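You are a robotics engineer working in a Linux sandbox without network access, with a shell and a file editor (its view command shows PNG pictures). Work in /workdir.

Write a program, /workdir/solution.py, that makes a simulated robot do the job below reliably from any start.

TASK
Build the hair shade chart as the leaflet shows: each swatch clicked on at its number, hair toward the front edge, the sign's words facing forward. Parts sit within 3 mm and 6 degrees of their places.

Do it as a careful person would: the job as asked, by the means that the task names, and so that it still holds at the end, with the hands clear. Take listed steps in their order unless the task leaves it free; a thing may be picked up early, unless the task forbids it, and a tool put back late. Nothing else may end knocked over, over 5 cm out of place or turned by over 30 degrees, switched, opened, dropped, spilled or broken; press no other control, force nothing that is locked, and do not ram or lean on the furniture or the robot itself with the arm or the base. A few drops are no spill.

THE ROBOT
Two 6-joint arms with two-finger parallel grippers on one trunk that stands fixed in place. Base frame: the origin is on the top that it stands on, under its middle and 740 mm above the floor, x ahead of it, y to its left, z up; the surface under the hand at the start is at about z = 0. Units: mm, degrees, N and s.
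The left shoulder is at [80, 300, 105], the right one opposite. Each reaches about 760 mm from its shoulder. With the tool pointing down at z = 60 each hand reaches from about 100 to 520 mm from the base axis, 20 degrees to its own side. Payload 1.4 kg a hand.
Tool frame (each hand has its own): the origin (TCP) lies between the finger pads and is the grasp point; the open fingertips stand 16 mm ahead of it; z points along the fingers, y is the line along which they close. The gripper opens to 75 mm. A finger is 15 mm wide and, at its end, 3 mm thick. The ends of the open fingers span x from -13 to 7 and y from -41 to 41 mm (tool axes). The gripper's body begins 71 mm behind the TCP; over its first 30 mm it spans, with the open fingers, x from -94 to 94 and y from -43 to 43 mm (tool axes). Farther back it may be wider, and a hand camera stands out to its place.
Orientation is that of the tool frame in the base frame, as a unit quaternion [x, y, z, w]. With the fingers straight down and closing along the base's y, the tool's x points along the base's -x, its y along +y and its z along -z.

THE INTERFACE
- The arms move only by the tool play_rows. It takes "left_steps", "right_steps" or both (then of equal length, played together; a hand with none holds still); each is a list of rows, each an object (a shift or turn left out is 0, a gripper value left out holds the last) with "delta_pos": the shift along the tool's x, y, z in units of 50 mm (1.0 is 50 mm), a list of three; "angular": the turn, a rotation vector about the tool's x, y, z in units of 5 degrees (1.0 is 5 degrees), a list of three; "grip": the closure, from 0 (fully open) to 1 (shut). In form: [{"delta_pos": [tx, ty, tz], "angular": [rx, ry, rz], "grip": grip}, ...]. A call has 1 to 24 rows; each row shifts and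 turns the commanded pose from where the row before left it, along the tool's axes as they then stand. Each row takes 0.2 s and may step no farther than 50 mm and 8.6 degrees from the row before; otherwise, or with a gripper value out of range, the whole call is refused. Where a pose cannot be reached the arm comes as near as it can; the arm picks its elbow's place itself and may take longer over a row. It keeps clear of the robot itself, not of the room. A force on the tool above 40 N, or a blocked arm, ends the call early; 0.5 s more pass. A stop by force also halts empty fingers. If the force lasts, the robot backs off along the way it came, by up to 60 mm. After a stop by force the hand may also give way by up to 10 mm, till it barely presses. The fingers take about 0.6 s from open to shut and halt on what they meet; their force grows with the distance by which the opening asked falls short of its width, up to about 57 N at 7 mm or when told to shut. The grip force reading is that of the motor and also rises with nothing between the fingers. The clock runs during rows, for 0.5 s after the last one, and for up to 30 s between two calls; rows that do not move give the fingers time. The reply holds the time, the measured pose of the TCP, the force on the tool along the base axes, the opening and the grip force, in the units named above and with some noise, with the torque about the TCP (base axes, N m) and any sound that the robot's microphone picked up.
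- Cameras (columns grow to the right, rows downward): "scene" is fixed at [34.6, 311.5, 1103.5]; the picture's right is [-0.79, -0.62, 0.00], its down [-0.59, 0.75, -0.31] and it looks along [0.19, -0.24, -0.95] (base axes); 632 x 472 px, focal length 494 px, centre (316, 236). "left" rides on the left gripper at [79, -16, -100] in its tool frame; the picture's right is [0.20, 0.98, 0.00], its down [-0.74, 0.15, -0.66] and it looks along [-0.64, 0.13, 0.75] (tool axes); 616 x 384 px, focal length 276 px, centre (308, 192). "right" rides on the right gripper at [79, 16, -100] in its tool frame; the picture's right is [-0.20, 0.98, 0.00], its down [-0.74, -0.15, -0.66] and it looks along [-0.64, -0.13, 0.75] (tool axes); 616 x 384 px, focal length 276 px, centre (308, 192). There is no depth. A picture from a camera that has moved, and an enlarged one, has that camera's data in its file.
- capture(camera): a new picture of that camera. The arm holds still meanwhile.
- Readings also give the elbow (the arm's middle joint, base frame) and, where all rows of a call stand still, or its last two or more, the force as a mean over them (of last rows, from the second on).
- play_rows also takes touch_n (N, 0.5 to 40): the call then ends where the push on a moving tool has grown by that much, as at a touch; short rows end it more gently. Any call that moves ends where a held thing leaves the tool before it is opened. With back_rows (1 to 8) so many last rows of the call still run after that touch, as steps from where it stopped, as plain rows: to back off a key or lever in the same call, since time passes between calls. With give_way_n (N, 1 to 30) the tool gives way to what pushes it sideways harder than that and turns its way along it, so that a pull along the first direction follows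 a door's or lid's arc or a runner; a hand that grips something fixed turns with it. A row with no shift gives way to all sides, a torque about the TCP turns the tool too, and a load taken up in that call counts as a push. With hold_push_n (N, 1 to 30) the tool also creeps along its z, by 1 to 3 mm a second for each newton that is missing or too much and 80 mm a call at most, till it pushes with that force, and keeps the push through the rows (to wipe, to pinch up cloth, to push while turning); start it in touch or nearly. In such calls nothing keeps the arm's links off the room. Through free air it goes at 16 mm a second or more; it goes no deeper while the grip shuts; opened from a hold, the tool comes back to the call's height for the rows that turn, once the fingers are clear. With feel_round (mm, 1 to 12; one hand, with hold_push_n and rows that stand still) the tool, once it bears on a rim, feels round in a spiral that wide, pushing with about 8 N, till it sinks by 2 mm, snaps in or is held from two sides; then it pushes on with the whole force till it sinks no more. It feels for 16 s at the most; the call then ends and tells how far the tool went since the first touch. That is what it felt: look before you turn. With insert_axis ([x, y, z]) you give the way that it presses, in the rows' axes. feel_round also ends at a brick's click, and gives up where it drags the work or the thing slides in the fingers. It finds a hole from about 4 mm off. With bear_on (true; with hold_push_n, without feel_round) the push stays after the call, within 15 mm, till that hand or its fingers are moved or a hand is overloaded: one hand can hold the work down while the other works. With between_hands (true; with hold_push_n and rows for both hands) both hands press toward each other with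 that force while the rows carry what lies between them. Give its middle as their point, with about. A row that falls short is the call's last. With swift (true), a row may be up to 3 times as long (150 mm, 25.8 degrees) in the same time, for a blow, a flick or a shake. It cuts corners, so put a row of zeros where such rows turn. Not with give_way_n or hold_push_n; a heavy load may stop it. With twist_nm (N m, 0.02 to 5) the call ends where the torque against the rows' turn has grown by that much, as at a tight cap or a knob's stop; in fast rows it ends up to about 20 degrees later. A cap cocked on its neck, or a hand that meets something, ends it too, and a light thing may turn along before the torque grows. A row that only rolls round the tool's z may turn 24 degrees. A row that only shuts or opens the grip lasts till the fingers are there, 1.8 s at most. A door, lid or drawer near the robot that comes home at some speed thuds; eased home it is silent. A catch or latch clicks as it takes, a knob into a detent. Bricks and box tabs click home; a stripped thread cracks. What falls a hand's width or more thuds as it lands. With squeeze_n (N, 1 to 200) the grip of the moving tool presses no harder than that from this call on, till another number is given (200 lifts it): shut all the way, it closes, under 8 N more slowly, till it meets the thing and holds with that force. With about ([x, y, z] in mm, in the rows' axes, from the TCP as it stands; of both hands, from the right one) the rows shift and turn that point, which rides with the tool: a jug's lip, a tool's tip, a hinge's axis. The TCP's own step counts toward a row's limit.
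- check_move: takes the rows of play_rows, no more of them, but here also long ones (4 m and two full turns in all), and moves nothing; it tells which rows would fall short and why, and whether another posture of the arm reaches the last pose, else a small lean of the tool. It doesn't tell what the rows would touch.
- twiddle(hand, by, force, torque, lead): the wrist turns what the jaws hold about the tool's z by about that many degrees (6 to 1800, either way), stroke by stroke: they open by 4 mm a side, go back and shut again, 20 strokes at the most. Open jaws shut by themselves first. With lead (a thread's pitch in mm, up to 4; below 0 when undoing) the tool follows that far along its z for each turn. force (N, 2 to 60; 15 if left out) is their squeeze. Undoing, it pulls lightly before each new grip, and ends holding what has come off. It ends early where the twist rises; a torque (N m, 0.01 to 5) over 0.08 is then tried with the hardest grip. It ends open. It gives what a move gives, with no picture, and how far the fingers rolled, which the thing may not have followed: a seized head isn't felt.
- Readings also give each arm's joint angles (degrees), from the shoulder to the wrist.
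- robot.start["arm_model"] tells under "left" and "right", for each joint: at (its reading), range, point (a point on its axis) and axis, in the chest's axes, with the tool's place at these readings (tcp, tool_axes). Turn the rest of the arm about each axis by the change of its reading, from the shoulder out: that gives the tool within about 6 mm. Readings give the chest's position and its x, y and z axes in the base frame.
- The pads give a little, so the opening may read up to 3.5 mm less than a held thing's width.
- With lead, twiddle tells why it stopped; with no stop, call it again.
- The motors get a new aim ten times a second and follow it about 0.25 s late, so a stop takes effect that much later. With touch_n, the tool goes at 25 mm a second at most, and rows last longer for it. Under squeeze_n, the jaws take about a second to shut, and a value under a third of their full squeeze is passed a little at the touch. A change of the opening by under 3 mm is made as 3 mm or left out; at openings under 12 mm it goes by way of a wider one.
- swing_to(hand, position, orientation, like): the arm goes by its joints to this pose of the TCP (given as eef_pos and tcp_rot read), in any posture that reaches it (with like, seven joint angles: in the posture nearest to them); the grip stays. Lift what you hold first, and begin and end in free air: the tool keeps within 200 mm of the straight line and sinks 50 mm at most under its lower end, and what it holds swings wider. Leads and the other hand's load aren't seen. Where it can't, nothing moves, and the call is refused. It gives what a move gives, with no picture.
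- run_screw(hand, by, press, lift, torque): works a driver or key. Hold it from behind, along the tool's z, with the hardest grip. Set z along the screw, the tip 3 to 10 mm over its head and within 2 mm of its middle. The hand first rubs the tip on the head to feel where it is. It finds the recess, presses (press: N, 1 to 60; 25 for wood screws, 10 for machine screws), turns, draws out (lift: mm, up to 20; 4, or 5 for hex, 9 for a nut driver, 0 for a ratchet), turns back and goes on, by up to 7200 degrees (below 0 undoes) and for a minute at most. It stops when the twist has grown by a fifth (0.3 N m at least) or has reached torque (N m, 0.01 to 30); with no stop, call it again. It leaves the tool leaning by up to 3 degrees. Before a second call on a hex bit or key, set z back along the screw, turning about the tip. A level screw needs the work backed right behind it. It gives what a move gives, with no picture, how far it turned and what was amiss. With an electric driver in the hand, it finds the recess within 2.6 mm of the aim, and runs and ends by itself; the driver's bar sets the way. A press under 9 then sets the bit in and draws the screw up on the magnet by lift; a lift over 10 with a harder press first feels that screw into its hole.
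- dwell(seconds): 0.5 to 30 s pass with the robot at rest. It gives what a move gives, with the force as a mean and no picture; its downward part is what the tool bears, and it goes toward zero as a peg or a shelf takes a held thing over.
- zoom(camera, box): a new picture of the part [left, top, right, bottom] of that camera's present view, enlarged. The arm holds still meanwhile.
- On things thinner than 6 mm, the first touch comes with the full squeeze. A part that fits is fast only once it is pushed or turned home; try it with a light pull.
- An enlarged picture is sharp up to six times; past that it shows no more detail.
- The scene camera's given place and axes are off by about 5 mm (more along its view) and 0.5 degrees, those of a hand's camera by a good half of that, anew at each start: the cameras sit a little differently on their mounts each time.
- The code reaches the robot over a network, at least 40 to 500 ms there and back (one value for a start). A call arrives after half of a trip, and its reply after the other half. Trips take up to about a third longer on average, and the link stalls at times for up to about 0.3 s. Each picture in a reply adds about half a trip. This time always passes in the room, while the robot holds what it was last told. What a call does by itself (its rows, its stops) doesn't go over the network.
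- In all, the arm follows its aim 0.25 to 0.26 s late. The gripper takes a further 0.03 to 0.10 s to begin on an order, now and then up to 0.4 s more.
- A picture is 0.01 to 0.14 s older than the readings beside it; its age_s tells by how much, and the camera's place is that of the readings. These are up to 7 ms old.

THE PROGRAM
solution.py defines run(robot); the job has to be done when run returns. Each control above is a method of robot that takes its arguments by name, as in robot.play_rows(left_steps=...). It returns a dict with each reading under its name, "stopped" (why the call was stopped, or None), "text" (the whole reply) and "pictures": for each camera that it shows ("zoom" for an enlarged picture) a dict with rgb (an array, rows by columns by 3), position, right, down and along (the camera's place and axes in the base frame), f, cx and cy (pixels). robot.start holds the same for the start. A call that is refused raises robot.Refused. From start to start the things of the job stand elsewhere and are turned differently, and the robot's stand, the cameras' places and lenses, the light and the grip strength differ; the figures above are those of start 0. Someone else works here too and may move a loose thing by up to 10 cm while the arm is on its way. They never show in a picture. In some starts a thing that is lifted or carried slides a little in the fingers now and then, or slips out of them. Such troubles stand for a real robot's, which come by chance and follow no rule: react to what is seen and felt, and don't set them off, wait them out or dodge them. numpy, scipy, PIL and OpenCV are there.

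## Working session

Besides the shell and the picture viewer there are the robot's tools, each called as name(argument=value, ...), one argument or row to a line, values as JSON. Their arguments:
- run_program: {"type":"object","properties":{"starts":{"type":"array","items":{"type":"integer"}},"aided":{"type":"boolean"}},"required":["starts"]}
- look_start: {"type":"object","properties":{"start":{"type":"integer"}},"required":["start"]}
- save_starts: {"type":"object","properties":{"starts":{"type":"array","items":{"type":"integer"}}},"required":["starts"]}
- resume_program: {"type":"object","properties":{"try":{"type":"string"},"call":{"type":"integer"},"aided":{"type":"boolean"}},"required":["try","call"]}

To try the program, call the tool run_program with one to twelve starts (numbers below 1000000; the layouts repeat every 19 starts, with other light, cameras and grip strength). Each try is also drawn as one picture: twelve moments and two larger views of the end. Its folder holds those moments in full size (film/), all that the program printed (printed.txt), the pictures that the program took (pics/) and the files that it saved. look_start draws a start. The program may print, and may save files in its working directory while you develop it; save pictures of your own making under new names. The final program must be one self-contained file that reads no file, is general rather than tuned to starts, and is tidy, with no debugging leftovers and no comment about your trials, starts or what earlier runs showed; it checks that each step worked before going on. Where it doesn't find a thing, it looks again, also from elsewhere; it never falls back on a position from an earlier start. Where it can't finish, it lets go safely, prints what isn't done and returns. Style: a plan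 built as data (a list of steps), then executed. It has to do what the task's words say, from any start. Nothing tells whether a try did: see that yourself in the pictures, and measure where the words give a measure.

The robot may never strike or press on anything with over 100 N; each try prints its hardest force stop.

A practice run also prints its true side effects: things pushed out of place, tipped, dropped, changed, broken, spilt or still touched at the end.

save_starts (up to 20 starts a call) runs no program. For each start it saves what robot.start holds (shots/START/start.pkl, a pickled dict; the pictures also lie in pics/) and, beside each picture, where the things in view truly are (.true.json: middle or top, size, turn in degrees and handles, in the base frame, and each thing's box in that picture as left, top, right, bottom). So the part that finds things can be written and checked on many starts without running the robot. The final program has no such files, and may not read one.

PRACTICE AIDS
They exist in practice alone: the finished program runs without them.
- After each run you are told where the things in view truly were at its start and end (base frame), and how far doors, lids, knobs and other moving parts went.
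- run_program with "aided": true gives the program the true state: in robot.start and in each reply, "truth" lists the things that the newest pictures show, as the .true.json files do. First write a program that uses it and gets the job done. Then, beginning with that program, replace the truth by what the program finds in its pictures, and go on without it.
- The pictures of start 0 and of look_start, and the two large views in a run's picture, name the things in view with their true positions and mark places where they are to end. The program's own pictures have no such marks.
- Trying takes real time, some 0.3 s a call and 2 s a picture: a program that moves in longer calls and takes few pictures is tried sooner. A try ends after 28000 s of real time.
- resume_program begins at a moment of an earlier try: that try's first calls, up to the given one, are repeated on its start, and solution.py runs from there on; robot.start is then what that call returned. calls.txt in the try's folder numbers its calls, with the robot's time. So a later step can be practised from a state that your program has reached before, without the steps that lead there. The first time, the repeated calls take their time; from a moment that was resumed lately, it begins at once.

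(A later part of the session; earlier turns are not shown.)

```bash
cd /workdir && cat src/i_job.py
```

```text
# ---------------------------------------------------------------- the job

LOOKOUTS = np.array([(50, 25, 75, 70, 100, -50), (45, 5, 100, 62, 90, 30), (30, -10, 75, 80, 90, 90),
                     (0, -25, 90, 80, 90, 90), (-15, 5, 60, 80, 90, 90)], float)
PRESS_FORCES, SETBACK_EFFORT = (24, 33), 3


class Builder:
    def __init__(self, robot, parts):
        self.link, self.world = Link(robot), World(parts)
        self.arms = [Arm(self.link, hand) for hand in ("left", "right")]
        self.eyes = Eyes(self.link, self.arms, self.world)
        self.stale = self.upset = False

    # Moving about

    def sweep(self, arm, goal, width=None):
        """Moves an arm to some joint angles, over whatever is in the way."""
        arm.anchor()
        arm.fix = np.eye(4)
        corners = route(arm, goal, self.world.relief(arm.held), width or arm.width)
        arm.play([*arm.paced(corners, 0.7 if arm.held else 1), goal], width)

    def clear_away(self, but=None):
        for arm in self.arms:
            if arm is not but and arm.q[0] > REST[0] + 5:
                self.sweep(arm, REST)

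    def travel(self, arm, T, width=None):
        self.clear_away(but=arm)
        arm.fix = np.eye(4)
        self.sweep(arm, arm.angles(T), width)

    # Looking

    def survey(self):
        """Swings both arms out of the scene camera's sight and finds everything."""
        aside = np.r_[-90, REST[1:]]
        for arm in self.arms:
            self.sweep(arm, aside)
            arm.play(arm.paced([self.eyes.hideout(arm)], 1))
        try:
            self.eyes.survey()
        finally:
            for arm in self.arms:
                arm.play(arm.paced([aside, REST], 1))
                arm.anchored = None
        self.stale = False

    def look_around(self, wanted):
        """Looks from the hands, from one lookout after the other, for as long as more is wanted."""
        for arm, q in itertools.product(reversed(self.arms), LOOKOUTS):
            if wanted():
                self.clear_away(but=arm)
                self.sweep(arm, q, 75)
                view = self.eyes.look(arm)
                snap("cal", view, self.world.shapes())  #D
                if view.placed:
                    self.eyes.review(view)
                if view.placed and self.world.doubtful() and view.T[2, 3] > 300:
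                    self.eyes.find_doubtful(arm.view(zoom=1.875), around(view.T[:3, 3], 340))

    def get_ready(self):
        """Finds everything. Looking from all lookouts also teaches where the hands truly are."""
        self.survey()
        self.look_around(lambda: True)
        self.look_around(self.world.doubtful)
        for arm in self.arms:
            arm.heed_stops()
        sign = self.world.parts[-1]
        if sign.T is not None:
            self.world.holder = [(HOLDER, shift(z=-sign.T[2, 3]) @ sign.T)]

    def sight(self, arm, held_up=False):
        """Where the held part is over the chart, by a fresh picture."""
        view = self.eyes.look(arm, at_chart=True)
        if not view.placed:
            raise Setback("the chart is not where it was")
        self.eyes.in_hand(view, arm, held_up)

    # Handling a part

    def approach(self, thing, move):
        """Hovers over a thing and tells whether it lies as the move expects."""
        expected, tool = thing.T, thing.T @ move.grip
        self.travel(move.arm, shift(z=headroom(thing, thing.T, tool)) @ tool, max(move.width + 13, 45))
        self.eyes.examine(self.eyes.look(move.arm), thing)
        return max(gap(expected, thing.T)) < 8

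    def close_on(self, thing, move):
        """Shuts the fingers on a thing, which comes square between them."""
        arm = move.arm
        arm.grip(0)
        note("  width", arm.width)  #D
        if not max(move.width - 5.5, 1.5) < arm.width < move.width + 2:
            raise Setback("the fingers missed it")
        hold, pinch, axis = inv(arm.tool) @ thing.T, app(move.grip, PINCH), np.abs(move.grip[:3, 1]).argmax()
        squared = rotv(np.cross(hold[:3, axis] * np.sign(hold[1, axis]), (0, 1, 0))) @ hold[:3, :3]
        arm.hold = arm.first_hold = pose(squared, app(hold, pinch) * (1, 0, 1) - squared @ pinch)
        arm.held, arm.taken_at = thing, thing.refuge(move.width)
        thing.clicked = False
        spy(arm, "grip")  #D

    def pick(self, thing, move):
        """Takes a thing and lifts it. For the edges of a flat one, the fingertips go right down."""
        arm, T, relief = move.arm, thing.T @ move.grip, self.world.relief(thing)
        T[2, 3] += max(0, 3.2 - relief.clearance(app(T, finger_points(move.width + 2)), 0))
        arm.settle(shift(z=headroom(thing, thing.T, T) - 10) @ T, T, width=move.width + 13)
        if gap(arm.tool, T)[0] > 2:
            arm.settle(T)
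        if move.width == EDGE_TO_EDGE:
            arm.play(arm.shaken(arm.angles(shift(z=-5.5) @ T))[2:])
        self.close_on(thing, move)
        lifted = shift(z=np.clip(8 - relief.clearance(app(thing.T, thing.shape.corners), 0), HOVER, 65)) @ arm.tool
        arm.play(arm.straight([lifted, shift(-thing.berth * move.final) @ lifted], 0.25))

    def let_go(self, arm, rest=None):
        """Opens the fingers with the arm relaxed, and lifts them clear. The part comes to lie as high and level as its rest."""
        thing, rise = arm.held, HOVER
        if thing:
            thing.T, arm.held = arm.tool @ arm.hold, None
            if rest is not None:
                thing.T = pose(rest[:3, :3], np.r_[thing.T[:2, 3], rest[2, 3]])
            rise = headroom(thing, thing.T, arm.tool)
        arm.play([arm.q] * 3, min(arm.width + 13, 75))
        arm.glide(shift(z=rise) @ arm.tool)

    def put_down(self, thing, move):
        arm = move.arm
        self.travel(arm, shift(z=20) @ move.target @ inv(arm.hold))
        self.eyes.in_hand(self.eyes.look(arm), arm)
        arm.play(arm.straight([shift(z=z) @ move.target @ inv(arm.hold) for z in (12, -2)], 0.2))
        self.let_go(arm, move.target)

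    def pass_on(self, thing, move):
        """Holds a thing out for the other hand, which takes it on to its seat. Whichever hand ends up empty draws back."""
        giver, taker, grip = move.arm, move.then.arm, move.then.grip
        self.travel(giver, move.target @ inv(giver.hold))
        self.eyes.in_hand(self.eyes.look(giver), giver)
        thing.T = giver.tool @ giver.hold
        self.sweep(taker, taker.angles(thing.T @ grip @ shift(z=-STAND_OFF)), 35)
        try:
            for z in (-35, 0):
                self.eyes.examine(self.eyes.look(taker), thing)
                taker.settle(thing.T @ grip @ shift(z=z - 25), thing.T @ grip @ shift(z=z))
            self.close_on(thing, move.then)
            giver.held = None
        finally:
            empty, width = (taker, 35) if giver.held else (giver, 75)
            empty.anchor()
            empty.play([empty.q] * 3, width)
            empty.glide(empty.tool @ shift(z=-45))
        self.insert(thing, move.then)

    def aim(self, arm, entry, start):
        """Brings the held part to the start of its way in."""
        lifted, tool = shift(z=max(0, -arm.misses(entry.probes, start)[:, 2].min())) @ arm.tool, start @ inv(arm.hold)
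        arm.settle(lifted, shift(-entry.in_front) @ tool, tool)
        self.sight(arm, held_up=arm.misses(entry.probes, start)[:, 2].min() > 4)
        for _ in range(4):
            miss, tool = arm.misses(entry.probes, start), start @ inv(arm.hold)
            note("  aim", miss)  #D
            if miss[:, 2].min() > 4:
                arm.glide(shift(-entry.in_front, 0, 3) @ arm.tool)
                arm.glide(shift(-entry.in_front) @ tool)
            elif (np.abs(miss[:, :2]) < entry.within).all():
                break
            arm.settle(tool)

    def lead(self, arm, entry, way):
        """Leads the held part through some poses, and tells how far above its seat it ends."""
        way = way @ inv(arm.hold)
        arm.play([*arm.straight(way, entry.speed), *arm.shaken(arm.angles(way[-1]))[2:]])
        note("  DOWN", arm.misses(entry.probes, self.world.seat(arm.held)), arm.reading("wrist_force"))  #D
        return arm.misses(entry.probes, self.world.seat(arm.held))[:, 2].max()

    def enter(self, arm, entry):
        """Leads the held part along its way in, again and again till it has gone in."""
        for nudge in entry.nudges:
            base = self.world.base.T @ shift(*nudge)
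            self.aim(arm, entry, base @ entry.start)
            if all(self.lead(arm, entry, base @ way) < height for way, height in entry.legs):
                return
        raise Setback("it does not go in")

    def insert(self, thing, move):
        arm = move.arm
        self.travel(arm, self.world.way_in(thing)[0] @ inv(arm.hold))
        self.sight(arm)
        self.enter(arm, thing.entry)
        self.let_go(arm)
        thing.T = move.target
        self.eyes.examine(self.eyes.look(arm, at_chart=True), thing)
        note("  RESULT", thing.name, to_twist(inv(move.target) @ thing.T))  #D

    def press_home(self, thing, move):
        """Presses on a swatch's clip with the shut fingertips till it is heard to click."""
        arm, R = move.arm, (self.world.seat(thing) @ move.grip)[:3, :3]
        tip, top = np.array([1 - np.clip(30 * R[2, 0], -3, 3), 0, 16]), app(self.world.seat(thing), (0, 0, thing.shape.hi[2]))
        above, touching, clear = (pose(R, top + (0, 0, z) - R @ tip) for z in (5, -2.5, 18))
        for force in PRESS_FORCES:
            arm.settle(above, width=0)
            pressing = arm.angles(touching) + np.outer([0.15, 0.4, 0.7, 0.92, 1, 1, 0.7, 0.35, 0.1], arm.push(np.array([0, 0, -force]), top))
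            arm.play([*arm.straight([touching], 0.1), *pressing, *map(arm.angles, (touching, above, clear))])
            note("  pressed", force, thing.clicked)  #D
            if thing.clicked:
                return

    def take_back(self, arm):
        """Returns what a hand still holds to where it was taken. Tried for a second time, it leaves that undone."""
        thing, origin, arm.taken_at = arm.held, arm.taken_at, None
        arm.grip(0)
        if arm.width < 1.5:
            arm.held = None
            thing.lose()
        elif origin is not None:
            arm.glide(shift(z=max(0, 95 - app(arm.tool @ arm.hold, thing.shape.corners)[:, 2].min())) @ arm.tool)
            self.travel(arm, shift(z=HOVER) @ origin @ inv(arm.hold))
            self.eyes.look(arm)
            arm.glide(origin @ inv(arm.hold), 0.15)
            self.let_go(arm, origin)

    def recover(self):
        """After a setback, brings both hands into free air and empty."""
        for arm in self.arms if self.upset else ():
            arm.anchor()
            if arm.held:
                self.take_back(arm)
            if arm.held or self.world.relief().clearance(app(arm.tool, finger_points(arm.width)), 10) < 5:
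                self.let_go(arm)
        self.upset = False

    def take_stock(self):
        self.recover()
        if self.stale:
            self.survey()

    # Following the plan

    def choose_move(self, thing):
        checkpoint(self, thing.name)  #D
        if thing.T is None or thing.blunders:
            self.look_around(lambda: thing.evidence < 0)
        if thing.T is None:
            raise Setback("it is not to be seen")
        move = clearing_move(self.world, self.arms, thing) or onward_move(self.world, self.arms, thing)
        if move is None:
            raise Setback("no hand can take it")
        note(" move", move.arm.hand, round(move.cost, 2), move.final, "ASIDE " + move.thing.name if move.thing is not thing else "", move.target[:3, 3], round(yaw_of(move.target)), round(tilt_of(move.target)), "grip", move.grip[:3, 2], app(move.grip, PINCH))  #D
        return move

    def make(self, thing, move):
        if not self.approach(thing, move):
            return
        if not self.world.in_place(thing) or thing.stuck and not thing.clicked:
            self.pick(thing, move)
            (self.insert if move.final else self.pass_on if move.then else self.put_down)(thing, move)
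        if self.world.in_place(thing):
            if thing.clicks and not thing.clicked:
                self.press_home(thing, move)
            thing.T, thing.stuck = self.world.seat(thing), thing.clicks and not thing.clicked
            thing.seated = not thing.stuck

    def advance(self, thing):
        """Takes a part one move nearer to its seat. Till it is through, the move counts as one that went wrong."""
        move = self.choose_move(thing)
        self.link.work = move.thing
        move.thing.blunders.append(move)
        self.make(move.thing, move)
        move.thing.blunders.pop()

    def attempt(self, action, *arguments):
        try:
            action(*arguments)
            return True
        except Setback as trouble:
            print("Setback:", trouble)
            note("SETBACK", trouble)  #D
            self.upset = self.stale = True
            return False

    def carry_out(self, plan, patience):
        """Always works on the plan's first part that isn't in its seat. After each step or setback, everything is looked over."""
        while any(self.attempt(self.take_stock) for _ in range(3)):
            due = [(step, part) for step in plan for part in step.parts
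                   if not part.seated and part.effort < patience and all(need.seated for need in step.needs)]
            if not due:
                return
            step, part = due[0]
            part.effort += 1 if self.attempt(self.advance, part) else SETBACK_EFFORT
            self.stale |= all(part.seated for part in step.parts)

    def finish(self):
        """Leaves both hands empty and clear."""
        for action in (self.recover, self.recover, self.clear_away):
            self.attempt(action)


Step = collections.namedtuple("Step", "parts needs")


def make_plan():
    """The leaflet's steps in their order: the parts to fit, and those that must be in place for it."""
    strips, posts = {row: Strip(row) for row in CHART}, [Post("left post", 1), Post("right post", -1)]
    return [Step(list(strips.values()), needs=[]),
            *(Step([Swatch(row, column) for column in range(len(COLUMNS))], needs=[strips[row]]) for row in CHART),
            Step(posts, needs=[]),
            Step([Sign("sign")], needs=posts)]


def run(robot):
    plan = make_plan()
    builder = Builder(robot, [part for step in plan for part in step.parts])
    builder.plan = plan  #D
    if any(builder.attempt(builder.get_ready) for _ in range(2)):
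        for patience in (13, 28):
            builder.carry_out(plan, patience)
    builder.finish()
    undone = [part.name for part in builder.world.loose()]
    print("Not done: " + ", ".join(undone) if undone else "The shade chart is built.")
    checkpoint(builder, "end")  #D
```

```bash
cd /workdir && cat dev/t35.py; echo ------; cat dev/t33.py; echo -----; cat dev/t34.py
```

```text
exec(open('/workdir/dev/lib.py').read())
D=pickle.load(open('/workdir/dev/posts.pkl','rb')); p=Post('p',1); tw=p.twins()
F=[]
for x in D:
    v=View.__new__(View); vars(v).update(x['v']); x['v']=v
    for e in (0,4):
        T=x['T']@tw[e]; w=v.faces(T,grid([-5,5],[-5,5],[70]),UP)
        if w>.5: F.append((x['id'],v,T,w,tilt_of(x['T'])>45))
def old(v,T): P=grid([-1, 1], [-7, -5], [70]); return v.contrast(T,P, UP, (5.8, 0, 0))/max(v.faces(T,P,UP),.01)
def new(v,T):
    notch,face=(np.log(v.colours(v.project(app(T,P)))+15) for P in (grid(np.linspace(-2.6,2.6,5),[-7,-5.7,-4.4],[70]),np.r_[grid([-5.8,5.8],[-6,-3],[70]),grid([-3,0,3],[-1],[70])]))
    mid=np.median(face,0)
    return np.percentile(norm(notch-mid),65)-np.median(norm(face-mid))
if __name__=='__main__':
    R=[]
    for id,v,T,w,ly in F:
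        o=np.array([old(v,T@t) for t in tw[:4]]); n=np.array([new(v,T@t) for t in tw[:4]]); R.append((n.max(),id,v,T@tw[n.argmax()],o.max(),o.argmax()==n.argmax(),np.sort(n)[-2],ly))
    R.sort(key=lambda r:r[0]); print(len(R),sum(not r[5] for r in R))
    def im(r):
        a=rect(r[2],r[3]@shift(z=70),(-12,12),(-12,12),4.2); cv2.putText(a,'%.2f %.2f'%(r[0],r[6]),(1,10),0,.4,(255,255,255)); cv2.putText(a,'%.2f%s'%(r[4],'' if r[5] else ' X'),(1,97),0,.4,(0,255,255)); return a
    save(tile([im(r) for r in R[:117]+[r for r in R[117:] if not r[5]][:13]],13))
------
exec(open('/workdir/dev/lib.py').read())
def note(*a): pass
ims=[]
X=sights(40,513238,'lying','right post')
for x in X[:6]+X[-4:-2]:
    v=sview(x); w,thing=sworld(x)
    seen=Sighting(v,thing,thing.T,(2.5,2.5,2.5,3,3,2.5),tries=1000); T=seen.T
    print(x['n'],T[:3,3],T[:3,2],T[:3,1],np.array([thing.marks(v,T@t) for t in thing.twins()]))
    c=v.project(app(T,(0,0,35)))
    im=draw(v,[(thing.shape,seen.T)],s=2)
    u,w_=(c*2).astype(int); im=im[max(0,w_-170):w_+170,max(0,u-170):u+170].copy(); cv2.putText(im,str(x['n']),(3,12),0,.45,(255,255,0)); ims.append(im)
save(tile(ims,4))
-----
exec(open('/workdir/dev/lib.py').read())
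def note(*a): pass
out=[]
for d in sorted(glob.glob('/workdir/runs/0[234]*_*')):
    r,s=int(d.split('/')[-1][:3]),int(d.split('start')[-1])
    try: X=sights(r,s,'lying','post')
    except Exception as e: continue
    for x in X:
        v=sview(x); w,thing=sworld(x)
        if thing.T is None: continue
        seen=Sighting(v,thing,thing.T,(2.5,2.5,.8,1,1,2.5),w.shapes([w.base]+w.parts,thing),tries=1000) if s!=513238 else Sighting(v,thing,thing.T,(2.5,2.5,2.5,3,3,2.5),tries=1000)
        if seen.edges<.55 or seen.paint<.4: continue
        vv=seen.view; vv._edge_maps=None; vv._likeness={}
        out.append(dict(id=x['id'],v=vars(vv),T=seen.T))
pickle.dump(out,open('/workdir/dev/posts.pkl','wb')); print(len(out))
```

```bash
cd /workdir && cat src/c_view.py src/h_eyes.py
```

```text
# ---------------------------------------------------------------- pictures and edge fitting


def tones(rgb):
    """Lightness and two colour differences, on a log scale."""
    return np.log(rgb + 0.08) @ np.float32([[1 / 3, 1, 0], [1 / 3, -1, -1], [1 / 3, 0, 1]])


class View:
    """One picture with its camera's pose T and a mask of what the robot itself covers."""

    BINS = 8

    def __init__(self, pic):
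        self.rgb = np.ascontiguousarray(pic["rgb"], np.uint8)
        self.f, self.c = float(pic["f"]), np.array([pic["cx"], pic["cy"]], float) - 0.5
        U, _, V = np.linalg.svd(np.c_[pic["right"], pic["down"], pic["along"]])
        self.T = pose(U @ V, pic["position"])
        self.size = np.array(self.rgb.shape[1::-1])
        self.covered = np.zeros(self.rgb.shape[:2], np.uint8)
        self.soft = cv2.GaussianBlur(self.rgb.astype(np.float32), (0, 0), 0.7)
        bright = self.soft[::4, ::4].reshape(-1, 3)
        bright = bright[(bright.min(1) > 0.8 * bright.max(1)) & (bright.min(1) > 60) & (bright.max(1) < 250)]
        cast = np.median(bright / bright.mean(1, keepdims=True), 0) if len(bright) else np.ones(3)
        self.white = (cast * np.clip(np.percentile(self.soft[::4, ::4].min(2), 97), 180, 245)).astype(np.float32)
        self._edge_maps, self._likeness = None, {}

    def around(self, P, border=40):
        """The part of this view that shows some points."""
        uv = self.project(P)
        u0, v0 = np.clip(uv.min(0) - border, 0, self.size - 20).astype(int)
        u1, v1 = np.clip(uv.max(0) + border, (u0 + 20, v0 + 20), self.size).astype(int)
        part = copy.copy(self)
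        part.rgb, part.soft, part.covered = (a[v0:v1, u0:u1].copy() for a in (self.rgb, self.soft, self.covered))
        part.c, part.size = self.c - (u0, v0), np.array([u1 - u0, v1 - v0])
        part._edge_maps, part._likeness = None, {}
        return part

    def without(self, parts, grow=0):
        """This view with some (shape, pose) pairs masked."""
        rest = copy.copy(self)
        rest.covered = self.covered.copy()
        for shape, T in parts:
            for box in shape.boxes:
                rest.cover(app(T, grid(*box)), grow)
        return rest

    def project(self, P):
        Q = app(inv(self.T), P)
        return Q[..., :2] / np.maximum(Q[..., 2:], 5) * self.f + self.c

    def onto(self, uv, z):
        """Where pixels meet the level plane at height z."""
        uv = (np.asarray(uv, float) - self.c) / self.f
        d = np.concatenate([uv, np.ones_like(uv[..., :1])], -1) @ self.T[:3, :3].T
        return self.T[:3, 3] + d * (z - self.T[2, 3]) / d[..., 2:]

    def shows(self, uv, border=3):
        inside = ((uv > border) & (uv < self.size - 1 - border)).all(-1)
        ij = np.clip(np.rint(uv), 0, self.size - 1).astype(int)
        return inside & (self.covered[ij[..., 1], ij[..., 0]] == 0)

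    def cover(self, P, grow=3):
        """Masks the convex hull of some points."""
        if app(inv(self.T), P)[:, 2].max() > 0:
            hull = cv2.convexHull(np.clip(self.project(P), -2e4, 2e4).astype(np.int32))
            cv2.fillConvexPoly(self.covered, hull, 1)
            cv2.polylines(self.covered, [hull], True, 1, max(1, int(2 * grow)))

    def colours(self, uv, image=None):
        image = self.soft if image is None else image
        flat = np.clip(uv, -1e4, 1e4).astype(np.float32).reshape(-1, 2)
        count = len(flat)
        flat = np.resize(flat, (count // 1000 + 1, 1000, 2))
        out = cv2.remap(image, flat, None, cv2.INTER_LINEAR, borderMode=cv2.BORDER_REPLICATE)
        return out.reshape((-1,) + image.shape[2:])[:count].reshape(uv.shape[:-1] + image.shape[2:])

    def likeness(self, colour, scale):
        """How much each pixel looks like a colour, from 0 to 255. The scale is in pixels a millimetre.

        The colour of a small thing counts for less where it fills a wide area.
        """
        if colour not in self._likeness:
            pattern = {INK: self.inkiness, PAPER: self.paleness}.get(colour)
            like = pattern(scale) if pattern else cv2.GaussianBlur(self.tint(colour), (0, 0), 1.2 * scale)
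            if colour not in (INK, PAPER, GOLD, WHITE, SLATE, GREEN):
                like *= np.minimum(1, 1.15 - cv2.blur(like, (int(70 * scale) + 1,) * 2))
            self._likeness[colour] = np.uint8(255 * like)
        return self._likeness[colour]

    def inkiness(self, scale):
        """How much fine dark print on a light ground there is round each pixel."""
        grey = (self.soft / self.white).max(2)
        stroke, patch = (cv2.getStructuringElement(cv2.MORPH_ELLIPSE, (2 * int(r * scale) + 3,) * 2) for r in (1.8, 5.5))
        paper = cv2.morphologyEx(grey, cv2.MORPH_CLOSE, stroke)
        broad = cv2.morphologyEx(paper, cv2.MORPH_OPEN, patch) > 0.6
        return np.minimum(1, 12 * cv2.GaussianBlur(np.maximum(paper - grey - 0.03, 0) * broad, (0, 0), 2.5 * scale))

    def paleness(self, scale):
        """How much each pixel belongs to a light patch of a few fingers' width."""
        patch, ground = (cv2.morphologyEx(self.soft.min(2), cv2.MORPH_OPEN, np.ones((2 * int(r * scale) + 1,) * 2)) for r in (6, 38))
        return np.clip(0.2 + (patch - ground) / 20, 0, 1) * self.tint(WHITE)

    def tint(self, colour):
        """How near each pixel is to a colour. Gold mirrors its surroundings, so only its hue counts."""
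        if "tones" not in self._likeness:
            self._likeness["tones"] = tones(self.soft / self.white)
        seen = self._likeness["tones"]
        if colour == GOLD:
            red, yellow = seen[..., 1], -seen[..., 2]
            return np.clip((yellow - 0.05 - 1.3 * np.abs(red - 0.25 * yellow + 0.03)) / 0.13, 0, 1)
        light, a, b = tones(np.float32(colour))
        strength, hue = np.hypot(a, b), np.degrees(np.arctan2(b, a))
        spread = (0.3 + 0.15 * min(strength, 1), 0.06 + 0.36 * strength, 0.05 + 0.15 * strength)
        miss = (seen - np.float32([light, a, b])) @ np.float32(Rx(hue) / spread)
        return 1 / (1 + np.einsum("ijk,ijk->ij", miss, miss) / 6) ** 3

    def faces(self, T, points, normal):
        """How well (0 to 1) some points on a face of a part can be seen."""
        slant = unit(app(inv(T), self.T[:3, 3]) - points.mean(0)) @ normal
        return np.clip(4 * slant - 0.4, 0, 1) * self.shows(self.project(app(T, points))).mean()

    def reads(self, T, points, normal, darkness):
        """How well a face shows a print."""
        uv, weight = self.project(app(T, points)), self.faces(T, points, normal)
        seen = self.shows(uv)
        if weight < 0.2:
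            return 0.0
        grey, darkness = self.colours(uv[seen]).mean(1), darkness[seen]
        return weight * (unit(grey.mean() - grey) @ unit(darkness - darkness.mean()) - 0.3)

    def is_blank(self, T, points, normal):
        """How even a face is, from -1 to 1."""
        uv, weight = self.project(app(T, points)), self.faces(T, points, normal)
        return 0.0 if weight < 0.2 else weight * max(-1, 1 - 12 * np.log(self.colours(uv[self.shows(uv)]) + 15).std(0).max())

    def contrast(self, T, points, normal, aside):
        """How well some points of a face stand out from those on both sides of them."""
        mid, left, right = (np.log(self.colours(self.project(app(T, points + s * np.array(aside)))) + 15) for s in (0, 1, -1))
        step = np.median(np.minimum(norm(mid - left), norm(mid - right)) - 0.5 * norm(left - right))
        return self.faces(T, points, normal) * (np.clip(step / 0.5, 0, 1) - 0.3)

    def edge_maps(self):
        """For each direction, every pixel's distance to the nearest edge of that direction, in quarter pixels."""
        if self._edge_maps is None:
            image = 12 * np.sqrt(cv2.GaussianBlur(self.soft, (0, 0), 0.9) + 12)
            gx, gy = cv2.Sobel(image, cv2.CV_32F, 1, 0), cv2.Sobel(image, cv2.CV_32F, 0, 1)
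            best = (gx ** 2 + gy ** 2).argmax(2)[..., None]
            gx, gy = (np.take_along_axis(g, best, 2)[..., 0] for g in (gx, gy))
            thin = cv2.Canny((8 * gx).astype(np.int16), (8 * gy).astype(np.int16), 90, 170, L2gradient=True) > 0
            angle = np.arctan2(gy, gx) / np.pi * self.BINS
            half = self.BINS / 2
            blank = (np.uint8(~(thin & (np.abs((angle - k + half) % self.BINS - half) < 1.1))) for k in range(self.BINS))
            self._edge_maps = np.stack([cv2.convertScaleAbs(cv2.distanceTransform(b, cv2.DIST_L2, 3), alpha=4) for b in blank])
        return self._edge_maps

    def edge_gaps(self, uv, normal):
        """How far each pixel is from an edge that runs across its normal."""
        bins = np.rint(np.arctan2(normal[..., 1], normal[..., 0]) / np.pi * self.BINS).astype(int) % self.BINS
        ij = np.clip(np.rint(uv), 0, self.size - 1).astype(int)
        return self.edge_maps()[bins, ij[..., 1], ij[..., 0]] / 4

    def outline(self, parts, blockers=()):
        """Edge points and directions of (shape, pose) pairs that nothing hides."""
        eye, found = self.T[:3, 3], []
        for shape, T in parts:
            P, D, Q = shape.outline(app(inv(T), eye))
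            found.append(np.c_[app(T, P), D @ T[:3, :3].T, app(T, Q)])
        E = np.vstack(found)
        E = E[(np.abs(self.project(E[:, :3]) - self.size / 2) < self.size / 2 + 60).all(1)]
        for group, grow in ((parts, 0.0), (blockers, 1.5)):
            for shape, T in group:
                E = E[~shape.hides(app(inv(T), eye), app(inv(T), E[:, 6:]), grow)]
        return E[:, :3], E[:, 3:6]

    def normals(self, P, D):
        uv = self.project(P)
        along = unit(self.project(P + 0.1 * D) - uv)
        return uv, along[..., ::-1] * [-1, 1]

    def crossings(self, uv, normal, reach):
        """Offsets and strengths (0 to 1) of the edges met along each point's normal."""
        steps = np.arange(-reach - 2, reach + 3.0)
        along = normal[:, ::-1] * [1, -1]
        at = (uv[:, None, None] + steps[:, None, None] * normal[:, None, None]
              + np.array([-1.5, 0, 1.5])[:, None] * along[:, None, None])
        profile = self.colours(at).mean(2)
        slope = norm(profile[:, 2:] - profile[:, :-2])
        a, b, c = slope[:, :-2], slope[:, 1:-1], slope[:, 2:]
        peak = (b > a) & (b >= c)
        offset = steps[2:-2] + np.where(peak, 0.5 * (a - c) / np.minimum(a - 2 * b + c, -1e-6), 0)
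        level = b ** 2 / (profile[:, 2:-2].mean(2) + 12)
        return offset, peak * (level > 0.25) * level / (level + 1.5)


class Fit:
    """How far some parts must be moved (a world motion) to lie on the edges of the pictures."""

    def __init__(self, move, twist, score, count, cov):
        self.move, self.twist, self.score, self.count, self.cov = move, twist, score, count, cov


def refine(views, outlines, frame, sigma, twist, widths=(4.0, 2.5, 1.5, 1.0, 0.8)):
    """Draws outlines onto edges. The twist is taken in the frame and held near zero by sigma."""
    prior, back = np.diag(1 / np.maximum(sigma, 1e-3) ** 2), inv(frame)
    twist, H, hits, count = np.array(twist, float), prior, 0.0, 0
    for width in widths:
        move, rows = frame @ from_twist(twist) @ back, []
        centre = app(move, frame[:3, 3])
        for view, (P, D) in zip(views, outlines):
            P = app(move, P)
            uv, normal = view.normals(P, D @ move[:3, :3].T)
            ok = view.shows(uv)
            if ok.sum() < 4:
                continue
            P, uv, normal = P[ok], uv[ok], normal[ok]
            Q = app(inv(view.T), P)
            pull = np.c_[normal, -(normal * Q[:, :2]).sum(1) / Q[:, 2]] * view.f / Q[:, 2:] @ view.T[:3, :3].T
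            J = np.c_[pull @ frame[:3, :3], np.radians(np.cross(P - centre, pull) @ frame[:3, :3])]
            rows.append((J, np.maximum(width, (norm(D[ok]) - 1) * view.f / Q[:, 2]), *view.crossings(uv, normal, int(2.5 * width + 2))))
        if not rows:
            return Fit(np.eye(4), np.zeros(6), 0.0, 0, np.linalg.inv(prior))
        J, slack, offset, strength = (np.concatenate(column) for column in zip(*rows))
        step, index = np.zeros(6), np.arange(len(J))
        for _ in range(4):
            miss = offset - (J @ step)[:, None]
            weight = strength * np.exp(-0.5 * (miss / slack[:, None]) ** 2)
            pick = weight.argmax(1)
            w = weight[index, pick] / (1.5 * slack) ** 2
            H = J.T @ (J * w[:, None]) + prior
            step = np.linalg.solve(H, J.T @ (w * offset[index, pick]) - prior @ twist)
        twist += step
        hits, count = weight[index, pick].sum(), len(J)
    return Fit(frame @ from_twist(twist) @ back, twist, hits / max(count, 1), count, np.linalg.inv(H))


def fit(views, parts, frame, sigma, blockers=(), tries=1500, keep=6):
    """Searches the motions that sigma allows for the one that best lays the parts on the edges."""
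    sigma, back = np.array(sigma, float), inv(frame)
    outlines = [view.outline(parts, blockers) for view in views]
    rng = np.random.default_rng(0)
    probes = []
    for view, (P, D) in zip(views, outlines):
        uv, normal = view.normals(P, D)
        some = rng.permutation(np.flatnonzero(view.shows(uv)))[:160]
        probes.append((view, app(back, P[some]), normal[some]))

    def rate(twists, width):
        turns = Rotation.from_rotvec(twists[:, 3:], degrees=True).as_matrix()
        total = np.zeros(len(twists))
        for view, P, normal in probes:
            uv = view.project(app(frame, P @ turns.transpose(0, 2, 1) + twists[:, None, :3]))
            total += np.where(view.shows(uv), np.maximum(0, 1 - view.edge_gaps(uv, normal) / width), 0.2).sum(1)
        return total

    seeds = [np.zeros(6)]
    if tries:
        twists = rng.normal(size=(tries, 6)) * sigma
        marks = np.concatenate([rate(some, 10) for some in np.array_split(twists, tries // 2000 + 1)])
        twists = twists[np.argsort(-marks)[:3 * keep]]
        for spread, width in ((0.4, 8), (0.25, 6), (0.15, 4)):
            brood = twists[:, None] + spread * sigma * rng.normal(size=(len(twists), 30, 6))
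            brood[:, 0] = twists
            marks = rate(brood.reshape(-1, 6), width).reshape(len(twists), -1)
            twists = brood[np.arange(len(twists)), marks.argmax(1)][np.argsort(-marks.max(1))]
        seeds += list(twists[:keep])
    fits = [refine(views, outlines, frame, sigma, seed) for seed in seeds]
    most = max(f.count for f in fits)
    best = max(fits, key=lambda f: (f.score * f.count + 0.25 * (most - f.count)) / max(most, 1)
               - 0.002 * ((f.twist / np.maximum(sigma, 1e-3)) ** 2).sum())
    moved = [(shape, best.move @ T) for shape, T in parts]
    outlines = [(app(inv(best.move), P), D @ best.move[:3, :3])
                for P, D in (view.outline(moved, blockers) for view in views)]
    return refine(views, outlines, frame, sigma, best.twist, (2.0, 1.2, 0.8, 0.8))


def stitch(whole, tiles, scale):
    """Joins enlarged pictures of one camera into a single large one, in the tones of the whole picture."""
    height, width = (int(n * scale) for n in whole["rgb"].shape[:2])
    coarse = cv2.resize(np.asarray(whole["rgb"], np.uint8), (width, height), interpolation=cv2.INTER_CUBIC)
    out = dict(whole, rgb=coarse.copy(), f=whole["f"] * scale, cx=whole["cx"] * scale, cy=whole["cy"] * scale)
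    for pic in tiles:
        k = out["f"] / pic["f"]
        M = np.array([[k, 0, out["cx"] - 0.5 - k * (pic["cx"] - 3.5)], [0, k, out["cy"] - 0.5 - k * (pic["cy"] - 3.5)]])
        rgb = np.asarray(pic["rgb"], np.uint8)[3:-3, 3:-3]
        same = cv2.warpAffine(coarse, M, rgb.shape[1::-1], flags=cv2.WARP_INVERSE_MAP, borderMode=cv2.BORDER_REPLICATE)
        wanted, found = (cv2.blur(cv2.blur(np.float32(image), (81, 81)), (81, 81)) + 1 for image in (same, rgb))
        cv2.warpAffine(np.uint8(np.clip(rgb * wanted / found, 0, 255)), M, (width, height), out["rgb"], borderMode=cv2.BORDER_TRANSPARENT)
    return out



# ---------------------------------------------------------------- looking


def around(point, radius):
    return np.clip(point[:2] + radius * np.array([[-1], [1]]), *TABLE)


class Eyes:
    """Keeps the world up to date from the scene camera and the hands' cameras."""

    def __init__(self, link, arms, world):
        self.link, self.arms, self.world = link, arms, world
        self.levelling = None

    def scene_view(self):
        """An enlarged picture of the table from the scene camera, with the arms masked."""
        view = self.link.view("scene", zoom=3)
        if self.levelling is not None:
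            view.T = self.levelling @ view.T
        for arm in self.arms:
            arm.mask(view, arm.q)
        return view.around(grid(*TABLE.T, [0, 80]))

    def find(self, view, thing, area):
        """Looks for a better sighting of something that stands on the bare table."""
        seen = search(view, thing, area, Relief([]), self.world.shapes(self.world.parts), keep=15)
        note("  find", thing.name, seen.T[:3, 3], round(yaw_of(seen.T)), round(tilt_of(seen.T)), np.array([seen.paint, seen.edges, seen.shown, seen.evidence]))  #D
        if seen.evidence > thing.evidence:
            thing.seen_at(seen)

    def find_doubtful(self, view, area):
        """Looks for all that is in doubt: first the trays beside the base and the leaflet behind it, then the parts."""
        world = self.world
        places = app(world.base.T, np.array([(0, 320, 0), (0, -320, 0), (265, 0, 0)]))
        for fixture, place, radius in zip(world.fixtures, places, (110, 110, (40, 160))):
            if fixture.evidence < 0 and area[0, 1] < place[1] < area[1, 1]:
                self.find(view, fixture, around(place, radius))
        self.hunt(view, [part for part in world.parts if part in world.doubtful()], area)

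    def hunt(self, view, parts, area):
        """Looks for better sightings of some parts. Each is masked for the rest of the search: the best first, the plain posts last."""
        world, floor, sightings = self.world, self.world.floor(), dict.fromkeys(parts)
        known = [part for part in world.parts if part not in parts and part.evidence >= 0]
        misleading = (Swatch, Post) if all(isinstance(part, (Post, Sign)) for part in parts) else (Swatch, Post, Sign, Leaflet)
        view = view.without(world.shapes([thing for thing in [world.leaflet, *known] if isinstance(thing, misleading)]))
        while sightings:
            sightings = {part: seen or search(view, part, area, floor, world.shapes(known)) for part, seen in sightings.items()}
            part = max(sightings, key=lambda part: (not isinstance(part, Post), sightings[part].evidence))
            seen = sightings.pop(part)
            note("  hunt", part.name, seen.T[:3, 3], round(yaw_of(seen.T)), round(tilt_of(seen.T)), np.array([seen.paint, seen.edges, seen.marks, seen.evidence]))  #D
            if seen.evidence > part.evidence:
                part.clues = []
                part.seen_at(seen)
            if seen.evidence >= 0 and isinstance(part, misleading):
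                view = view.without(world.shapes([part]))
                for other, rival in sightings.items():
                    if not view.shows(view.project(app(rival.T, other.shape.boxes.mean(2)))).all():
                        sightings[other] = None if gap(rival.T, seen.T)[0] < 100 else rival
        world.untangle()

    def review(self, view):
        """Refits the trays and loose parts of which a hand has a good view, and dismisses those that it doesn't show."""
        world = self.world
        for thing in world.trays + world.loose():
            if thing.T is None or unit(view.T[:3, 3] - thing.T[:3, 3])[2] < 0.7 or view.shows(view.project(thing.core())).mean() < 0.6:
                continue
            standing = [part for part in world.parts if not isinstance(part, Strip) or thing in world.trays]
            seen = Sighting(view, thing, thing.T, (2, 2, 0, 0, 0, 1.5), world.shapes(standing, thing))
            note("  review", thing.name, seen.fit.twist, np.array([seen.paint, seen.edges, seen.marks, seen.shown]), thing.T[:3, 3])  #D
            if seen.score < thing.disproof and seen.shown > 0.35:
                thing.dismiss()
            elif seen.evidence > thing.evidence:
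                thing.seen_at(seen)

    def confirm(self, view, thing):
        """Whether the scene camera shows a thing, or shows it as well as before. A loose thing's pose follows if it has crept."""
        seen = Sighting(view, thing, thing.T, (2, 2, 0, 0, 0, 1.5), self.world.shapes(self.world.parts, thing))
        note("  confirm", thing.name, seen.fit.twist, np.array([seen.paint, seen.edges, seen.marks]))  #D
        (T, score), thing.glimpse = thing.glimpse, (thing.T, seen.score)
        there = seen.score > (thing.proof_seated if thing.seated else thing.proof - 0.15)
        if there and not thing.seated and max(gap(seen.T, thing.T)) > 2.5:
            thing.T = seen.T
        return there or max(gap(T, thing.T)) < 5 and seen.score > score - 0.2

    def check_chart(self, view):
        """Follows the base if it has moved, and takes back the seats of parts that aren't seen in them."""
        world, base = self.world, self.world.base
        near, far = (fit([view], world.shapes(world.chart()), base.T, (reach, reach, 0, 0, 0, turn), tries=tries)
                     for reach, turn, tries in ((3, 1, 1500), (55, 10, 40000)))
        note("  chart", near.twist, round(near.score, 2), near.count, far.twist, round(far.score, 2))  #D
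        base.T = (far if far.score > near.score + 0.1 else near).move @ base.T
        for part in world.chart()[1:]:
            part.T = world.seat(part)
        for part in world.chart()[1:]:
            part.seated = self.confirm(view, part)

    def hideout(self, arm):
        """The joint angles at which an arm hides least of the table from the scene camera."""
        def hidden(q):
            view = View(self.link.robot.start["pictures"]["scene"])
            arm.mask(view, q)
            crowded = norm(arm.chain.fk(q)[:3, 3] - view.T[:3, 3]) < 300
            return np.round(crowded - view.shows(view.project(grid(*np.linspace((170, -450), (550, 530), 25).T, [0]))).mean(), 2)

        return min(HIDEOUTS, key=hidden)

    def level(self, view):
        """Finds the base, and corrects the scene camera's height and tilt by its known size."""
        base, eye = self.world.base, shift(*view.T[:3, 3])
        self.find(view, base, TABLE)
        if base.T is None:
            raise Setback("the base is not to be seen")
        ray = unit((base.T - eye)[:3, 3])
        seen = max((Sighting(view, base, shift(*depth * ray) @ base.T, (2, 2, 2, 0.4, 0.4, 0.7)) for depth in range(-45, 46, 3)),
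                   key=lambda seen: seen.edges)
        error = to_twist(inv(eye) @ seen.T @ inv(base.T) @ eye) * (0, 0, 1, 1, 1, 0)
        note("  level", error)  #D
        self.levelling = eye @ inv(eye @ from_twist(error))
        view.T = self.levelling @ view.T
        T = from_twist(to_twist(self.levelling @ seen.T) * (1, 1, 0, 0, 0, 1))
        base.seen_at(Sighting(view, base, T, (2, 2, 0, 0, 0, 1.5)))
        self.find(view, base, around(T[:3, 3], 130))

    def survey(self):
        """Finds everything from the scene camera."""
        world, view = self.world, self.scene_view()
        (self.level if self.levelling is None else self.check_chart)(view)
        for thing in world.trays + [part for part in world.loose() if not world.in_place(part)]:
            if thing.T is not None and not self.confirm(view, thing):
                thing.evidence = min(thing.evidence, UNCONFIRMED)
        self.find_doubtful(view, TABLE)
        snap("survey", view.around(grid(*TABLE.T, [0])), world.shapes())  #D

    def look(self, arm, at_chart=False):
        """Takes a picture with a hand's camera, and learns from known things in it where the hand truly is."""
        arm.fix = np.eye(4)
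        world, view, tool = self.world, arm.view(), arm.tool
        for other in self.arms:
            if other.held and other is not arm:
                other.mask(view, other.q)
        behind = view.without([(arm.held.shape, tool @ arm.hold)] if arm.held else [], 3)
        landmarks = world.chart() if at_chart else world.landmarks()
        others = world.shapes([part for part in world.parts if part not in landmarks], arm.held)
        sigma = np.sqrt(np.diag(arm.correction.doubt(arm.q))) + (0.8, 0.8, 0.8, 0.2, 0.2, 0.2)
        rough = norm(sigma[:3]) > 9
        for widen in (1, 1.5 if rough else 2.5):
            reach = widen * norm(sigma[:3])
            found = fit([behind], world.shapes(landmarks, arm.held), tool, widen * sigma, others, int(400 + 60 * reach ** 2), int(3 + reach / 4))
            note("  look", arm.hand, at_chart, found.twist, "sigma", widen * sigma, round(found.score, 2), found.count)  #D
            view.placed = found.score > (0.45 if rough else 0.3) + 1 / np.sqrt(found.count + 1)
            if view.placed:
                tool = inv(found.move) @ tool
                arm.correction.learn(arm.q, tool, found.cov)
                arm.fix = inv(arm.correction.tool(arm.q)) @ tool
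                break
        view.T = arm.tool @ arm.mount
        return view

    def examine(self, view, thing):
        """Refines a loose thing's pose from a hand's view, or finds it nearby. It may prove to be another of its kind."""
        world, floor, believed = self.world, self.world.floor(), thing.T
        record("lying", self, view, thing)  #D
        outline = app(believed, thing.shape.corners)
        sink, lean = (0.8, 1) if np.ptp(np.r_[floor.under(outline), floor.under(outline, 4)]) < 1 else (2.5, 3)
        sigma, others = np.array([2.5, 2.5, sink, lean, lean, 2.5]), world.shapes([world.base] + world.parts, thing)
        thing.evidence, held_out = UNSEEN, any(arm.held is thing for arm in self.arms)
        for widen, sharp in ((1, 0.44 if held_out else 0.56), (2.2, 0.7)):
            seen = Sighting(view, thing, believed, widen * sigma, others, tries=int(1000 * widen))
            note("  lying", thing.name, seen.fit.twist, np.array([seen.paint, seen.edges, seen.marks]))  #D
            if seen.edges + 0.25 * seen.evidence > sharp:
                seen = max([seen] + [Sighting(view, thing, seen.T @ step, sigma, others) for step in thing.repeats],
                           key=lambda seen: seen.score)
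                kin = [part for part in world.loose() if type(part) is type(thing)]
                likest = max(kin, key=lambda part: sum(seen.looks_like(part)) + 0.15 * (part is thing))
                likest.seen_at(seen)
                likest.evidence = 0
                break
        else:
            thing.dismiss()
        snap("lying", view, world.shapes(without=thing), [(thing.shape, seen.T)])  #D
        if thing.small and (thing.evidence < 0 or gap(believed, seen.T)[0] > 5):
            self.hunt(view, [thing], around(believed[:3, 3], 130))
        if thing.evidence == UNSEEN:
            thing.lose()
        if thing.evidence < 0:
            raise Setback("it is not where it seemed to be")

    def in_hand(self, view, arm, held_up=False):
        """Refines how the held thing sits between the fingers. If it looks amiss or is held up, it may have slid down or swung."""
        thing, tool = arm.held, arm.tool
        record("held", self, view, thing, arm)  #D
        T, axes = tool @ arm.first_hold, tool @ shift(*PINCH)

        def merit(slid):
            x, y, z = (slid.T @ inv(T) @ axes - axes)[:3, 3]
            return thing.held_score(view, slid) - 0.06 * max(0, norm([x, y, max(z, 0)]) - 2)

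        seen = Sighting(view, thing, T, (1.5, 0.5, 1, 0.4, 1, 0.4), axes=axes)
        note("  in hand", thing.name, seen.fit.twist, np.array([seen.paint, seen.edges, seen.marks]))  #D
        if held_up or seen.edges < thing.proof_held:
            slid = max((Sighting(view, thing, shift(z=-z) @ T, (3, 0.5, 4, 0.5, 10, 0.5), axes=axes, tries=1000) for z in (0, 8, 18)),
                       key=merit)
            note("  slid?", thing.name, to_twist(inv(axes) @ slid.T @ inv(T) @ axes), np.array([slid.paint, slid.edges, slid.marks]))  #D
            if merit(slid) > thing.held_score(view, seen) + (0.15 if thing.small else 0.09):
                seen, arm.first_hold = slid, inv(tool) @ slid.T
                note("  SLID")  #D
        snap("held", view, self.world.shapes(without=thing), [(thing.shape, seen.T)])  #D
        if seen.edges < 0.35:
            raise Setback("it is not seen between the fingers")
        arm.hold = inv(tool) @ seen.T
        spy(arm, "held")  #D
```

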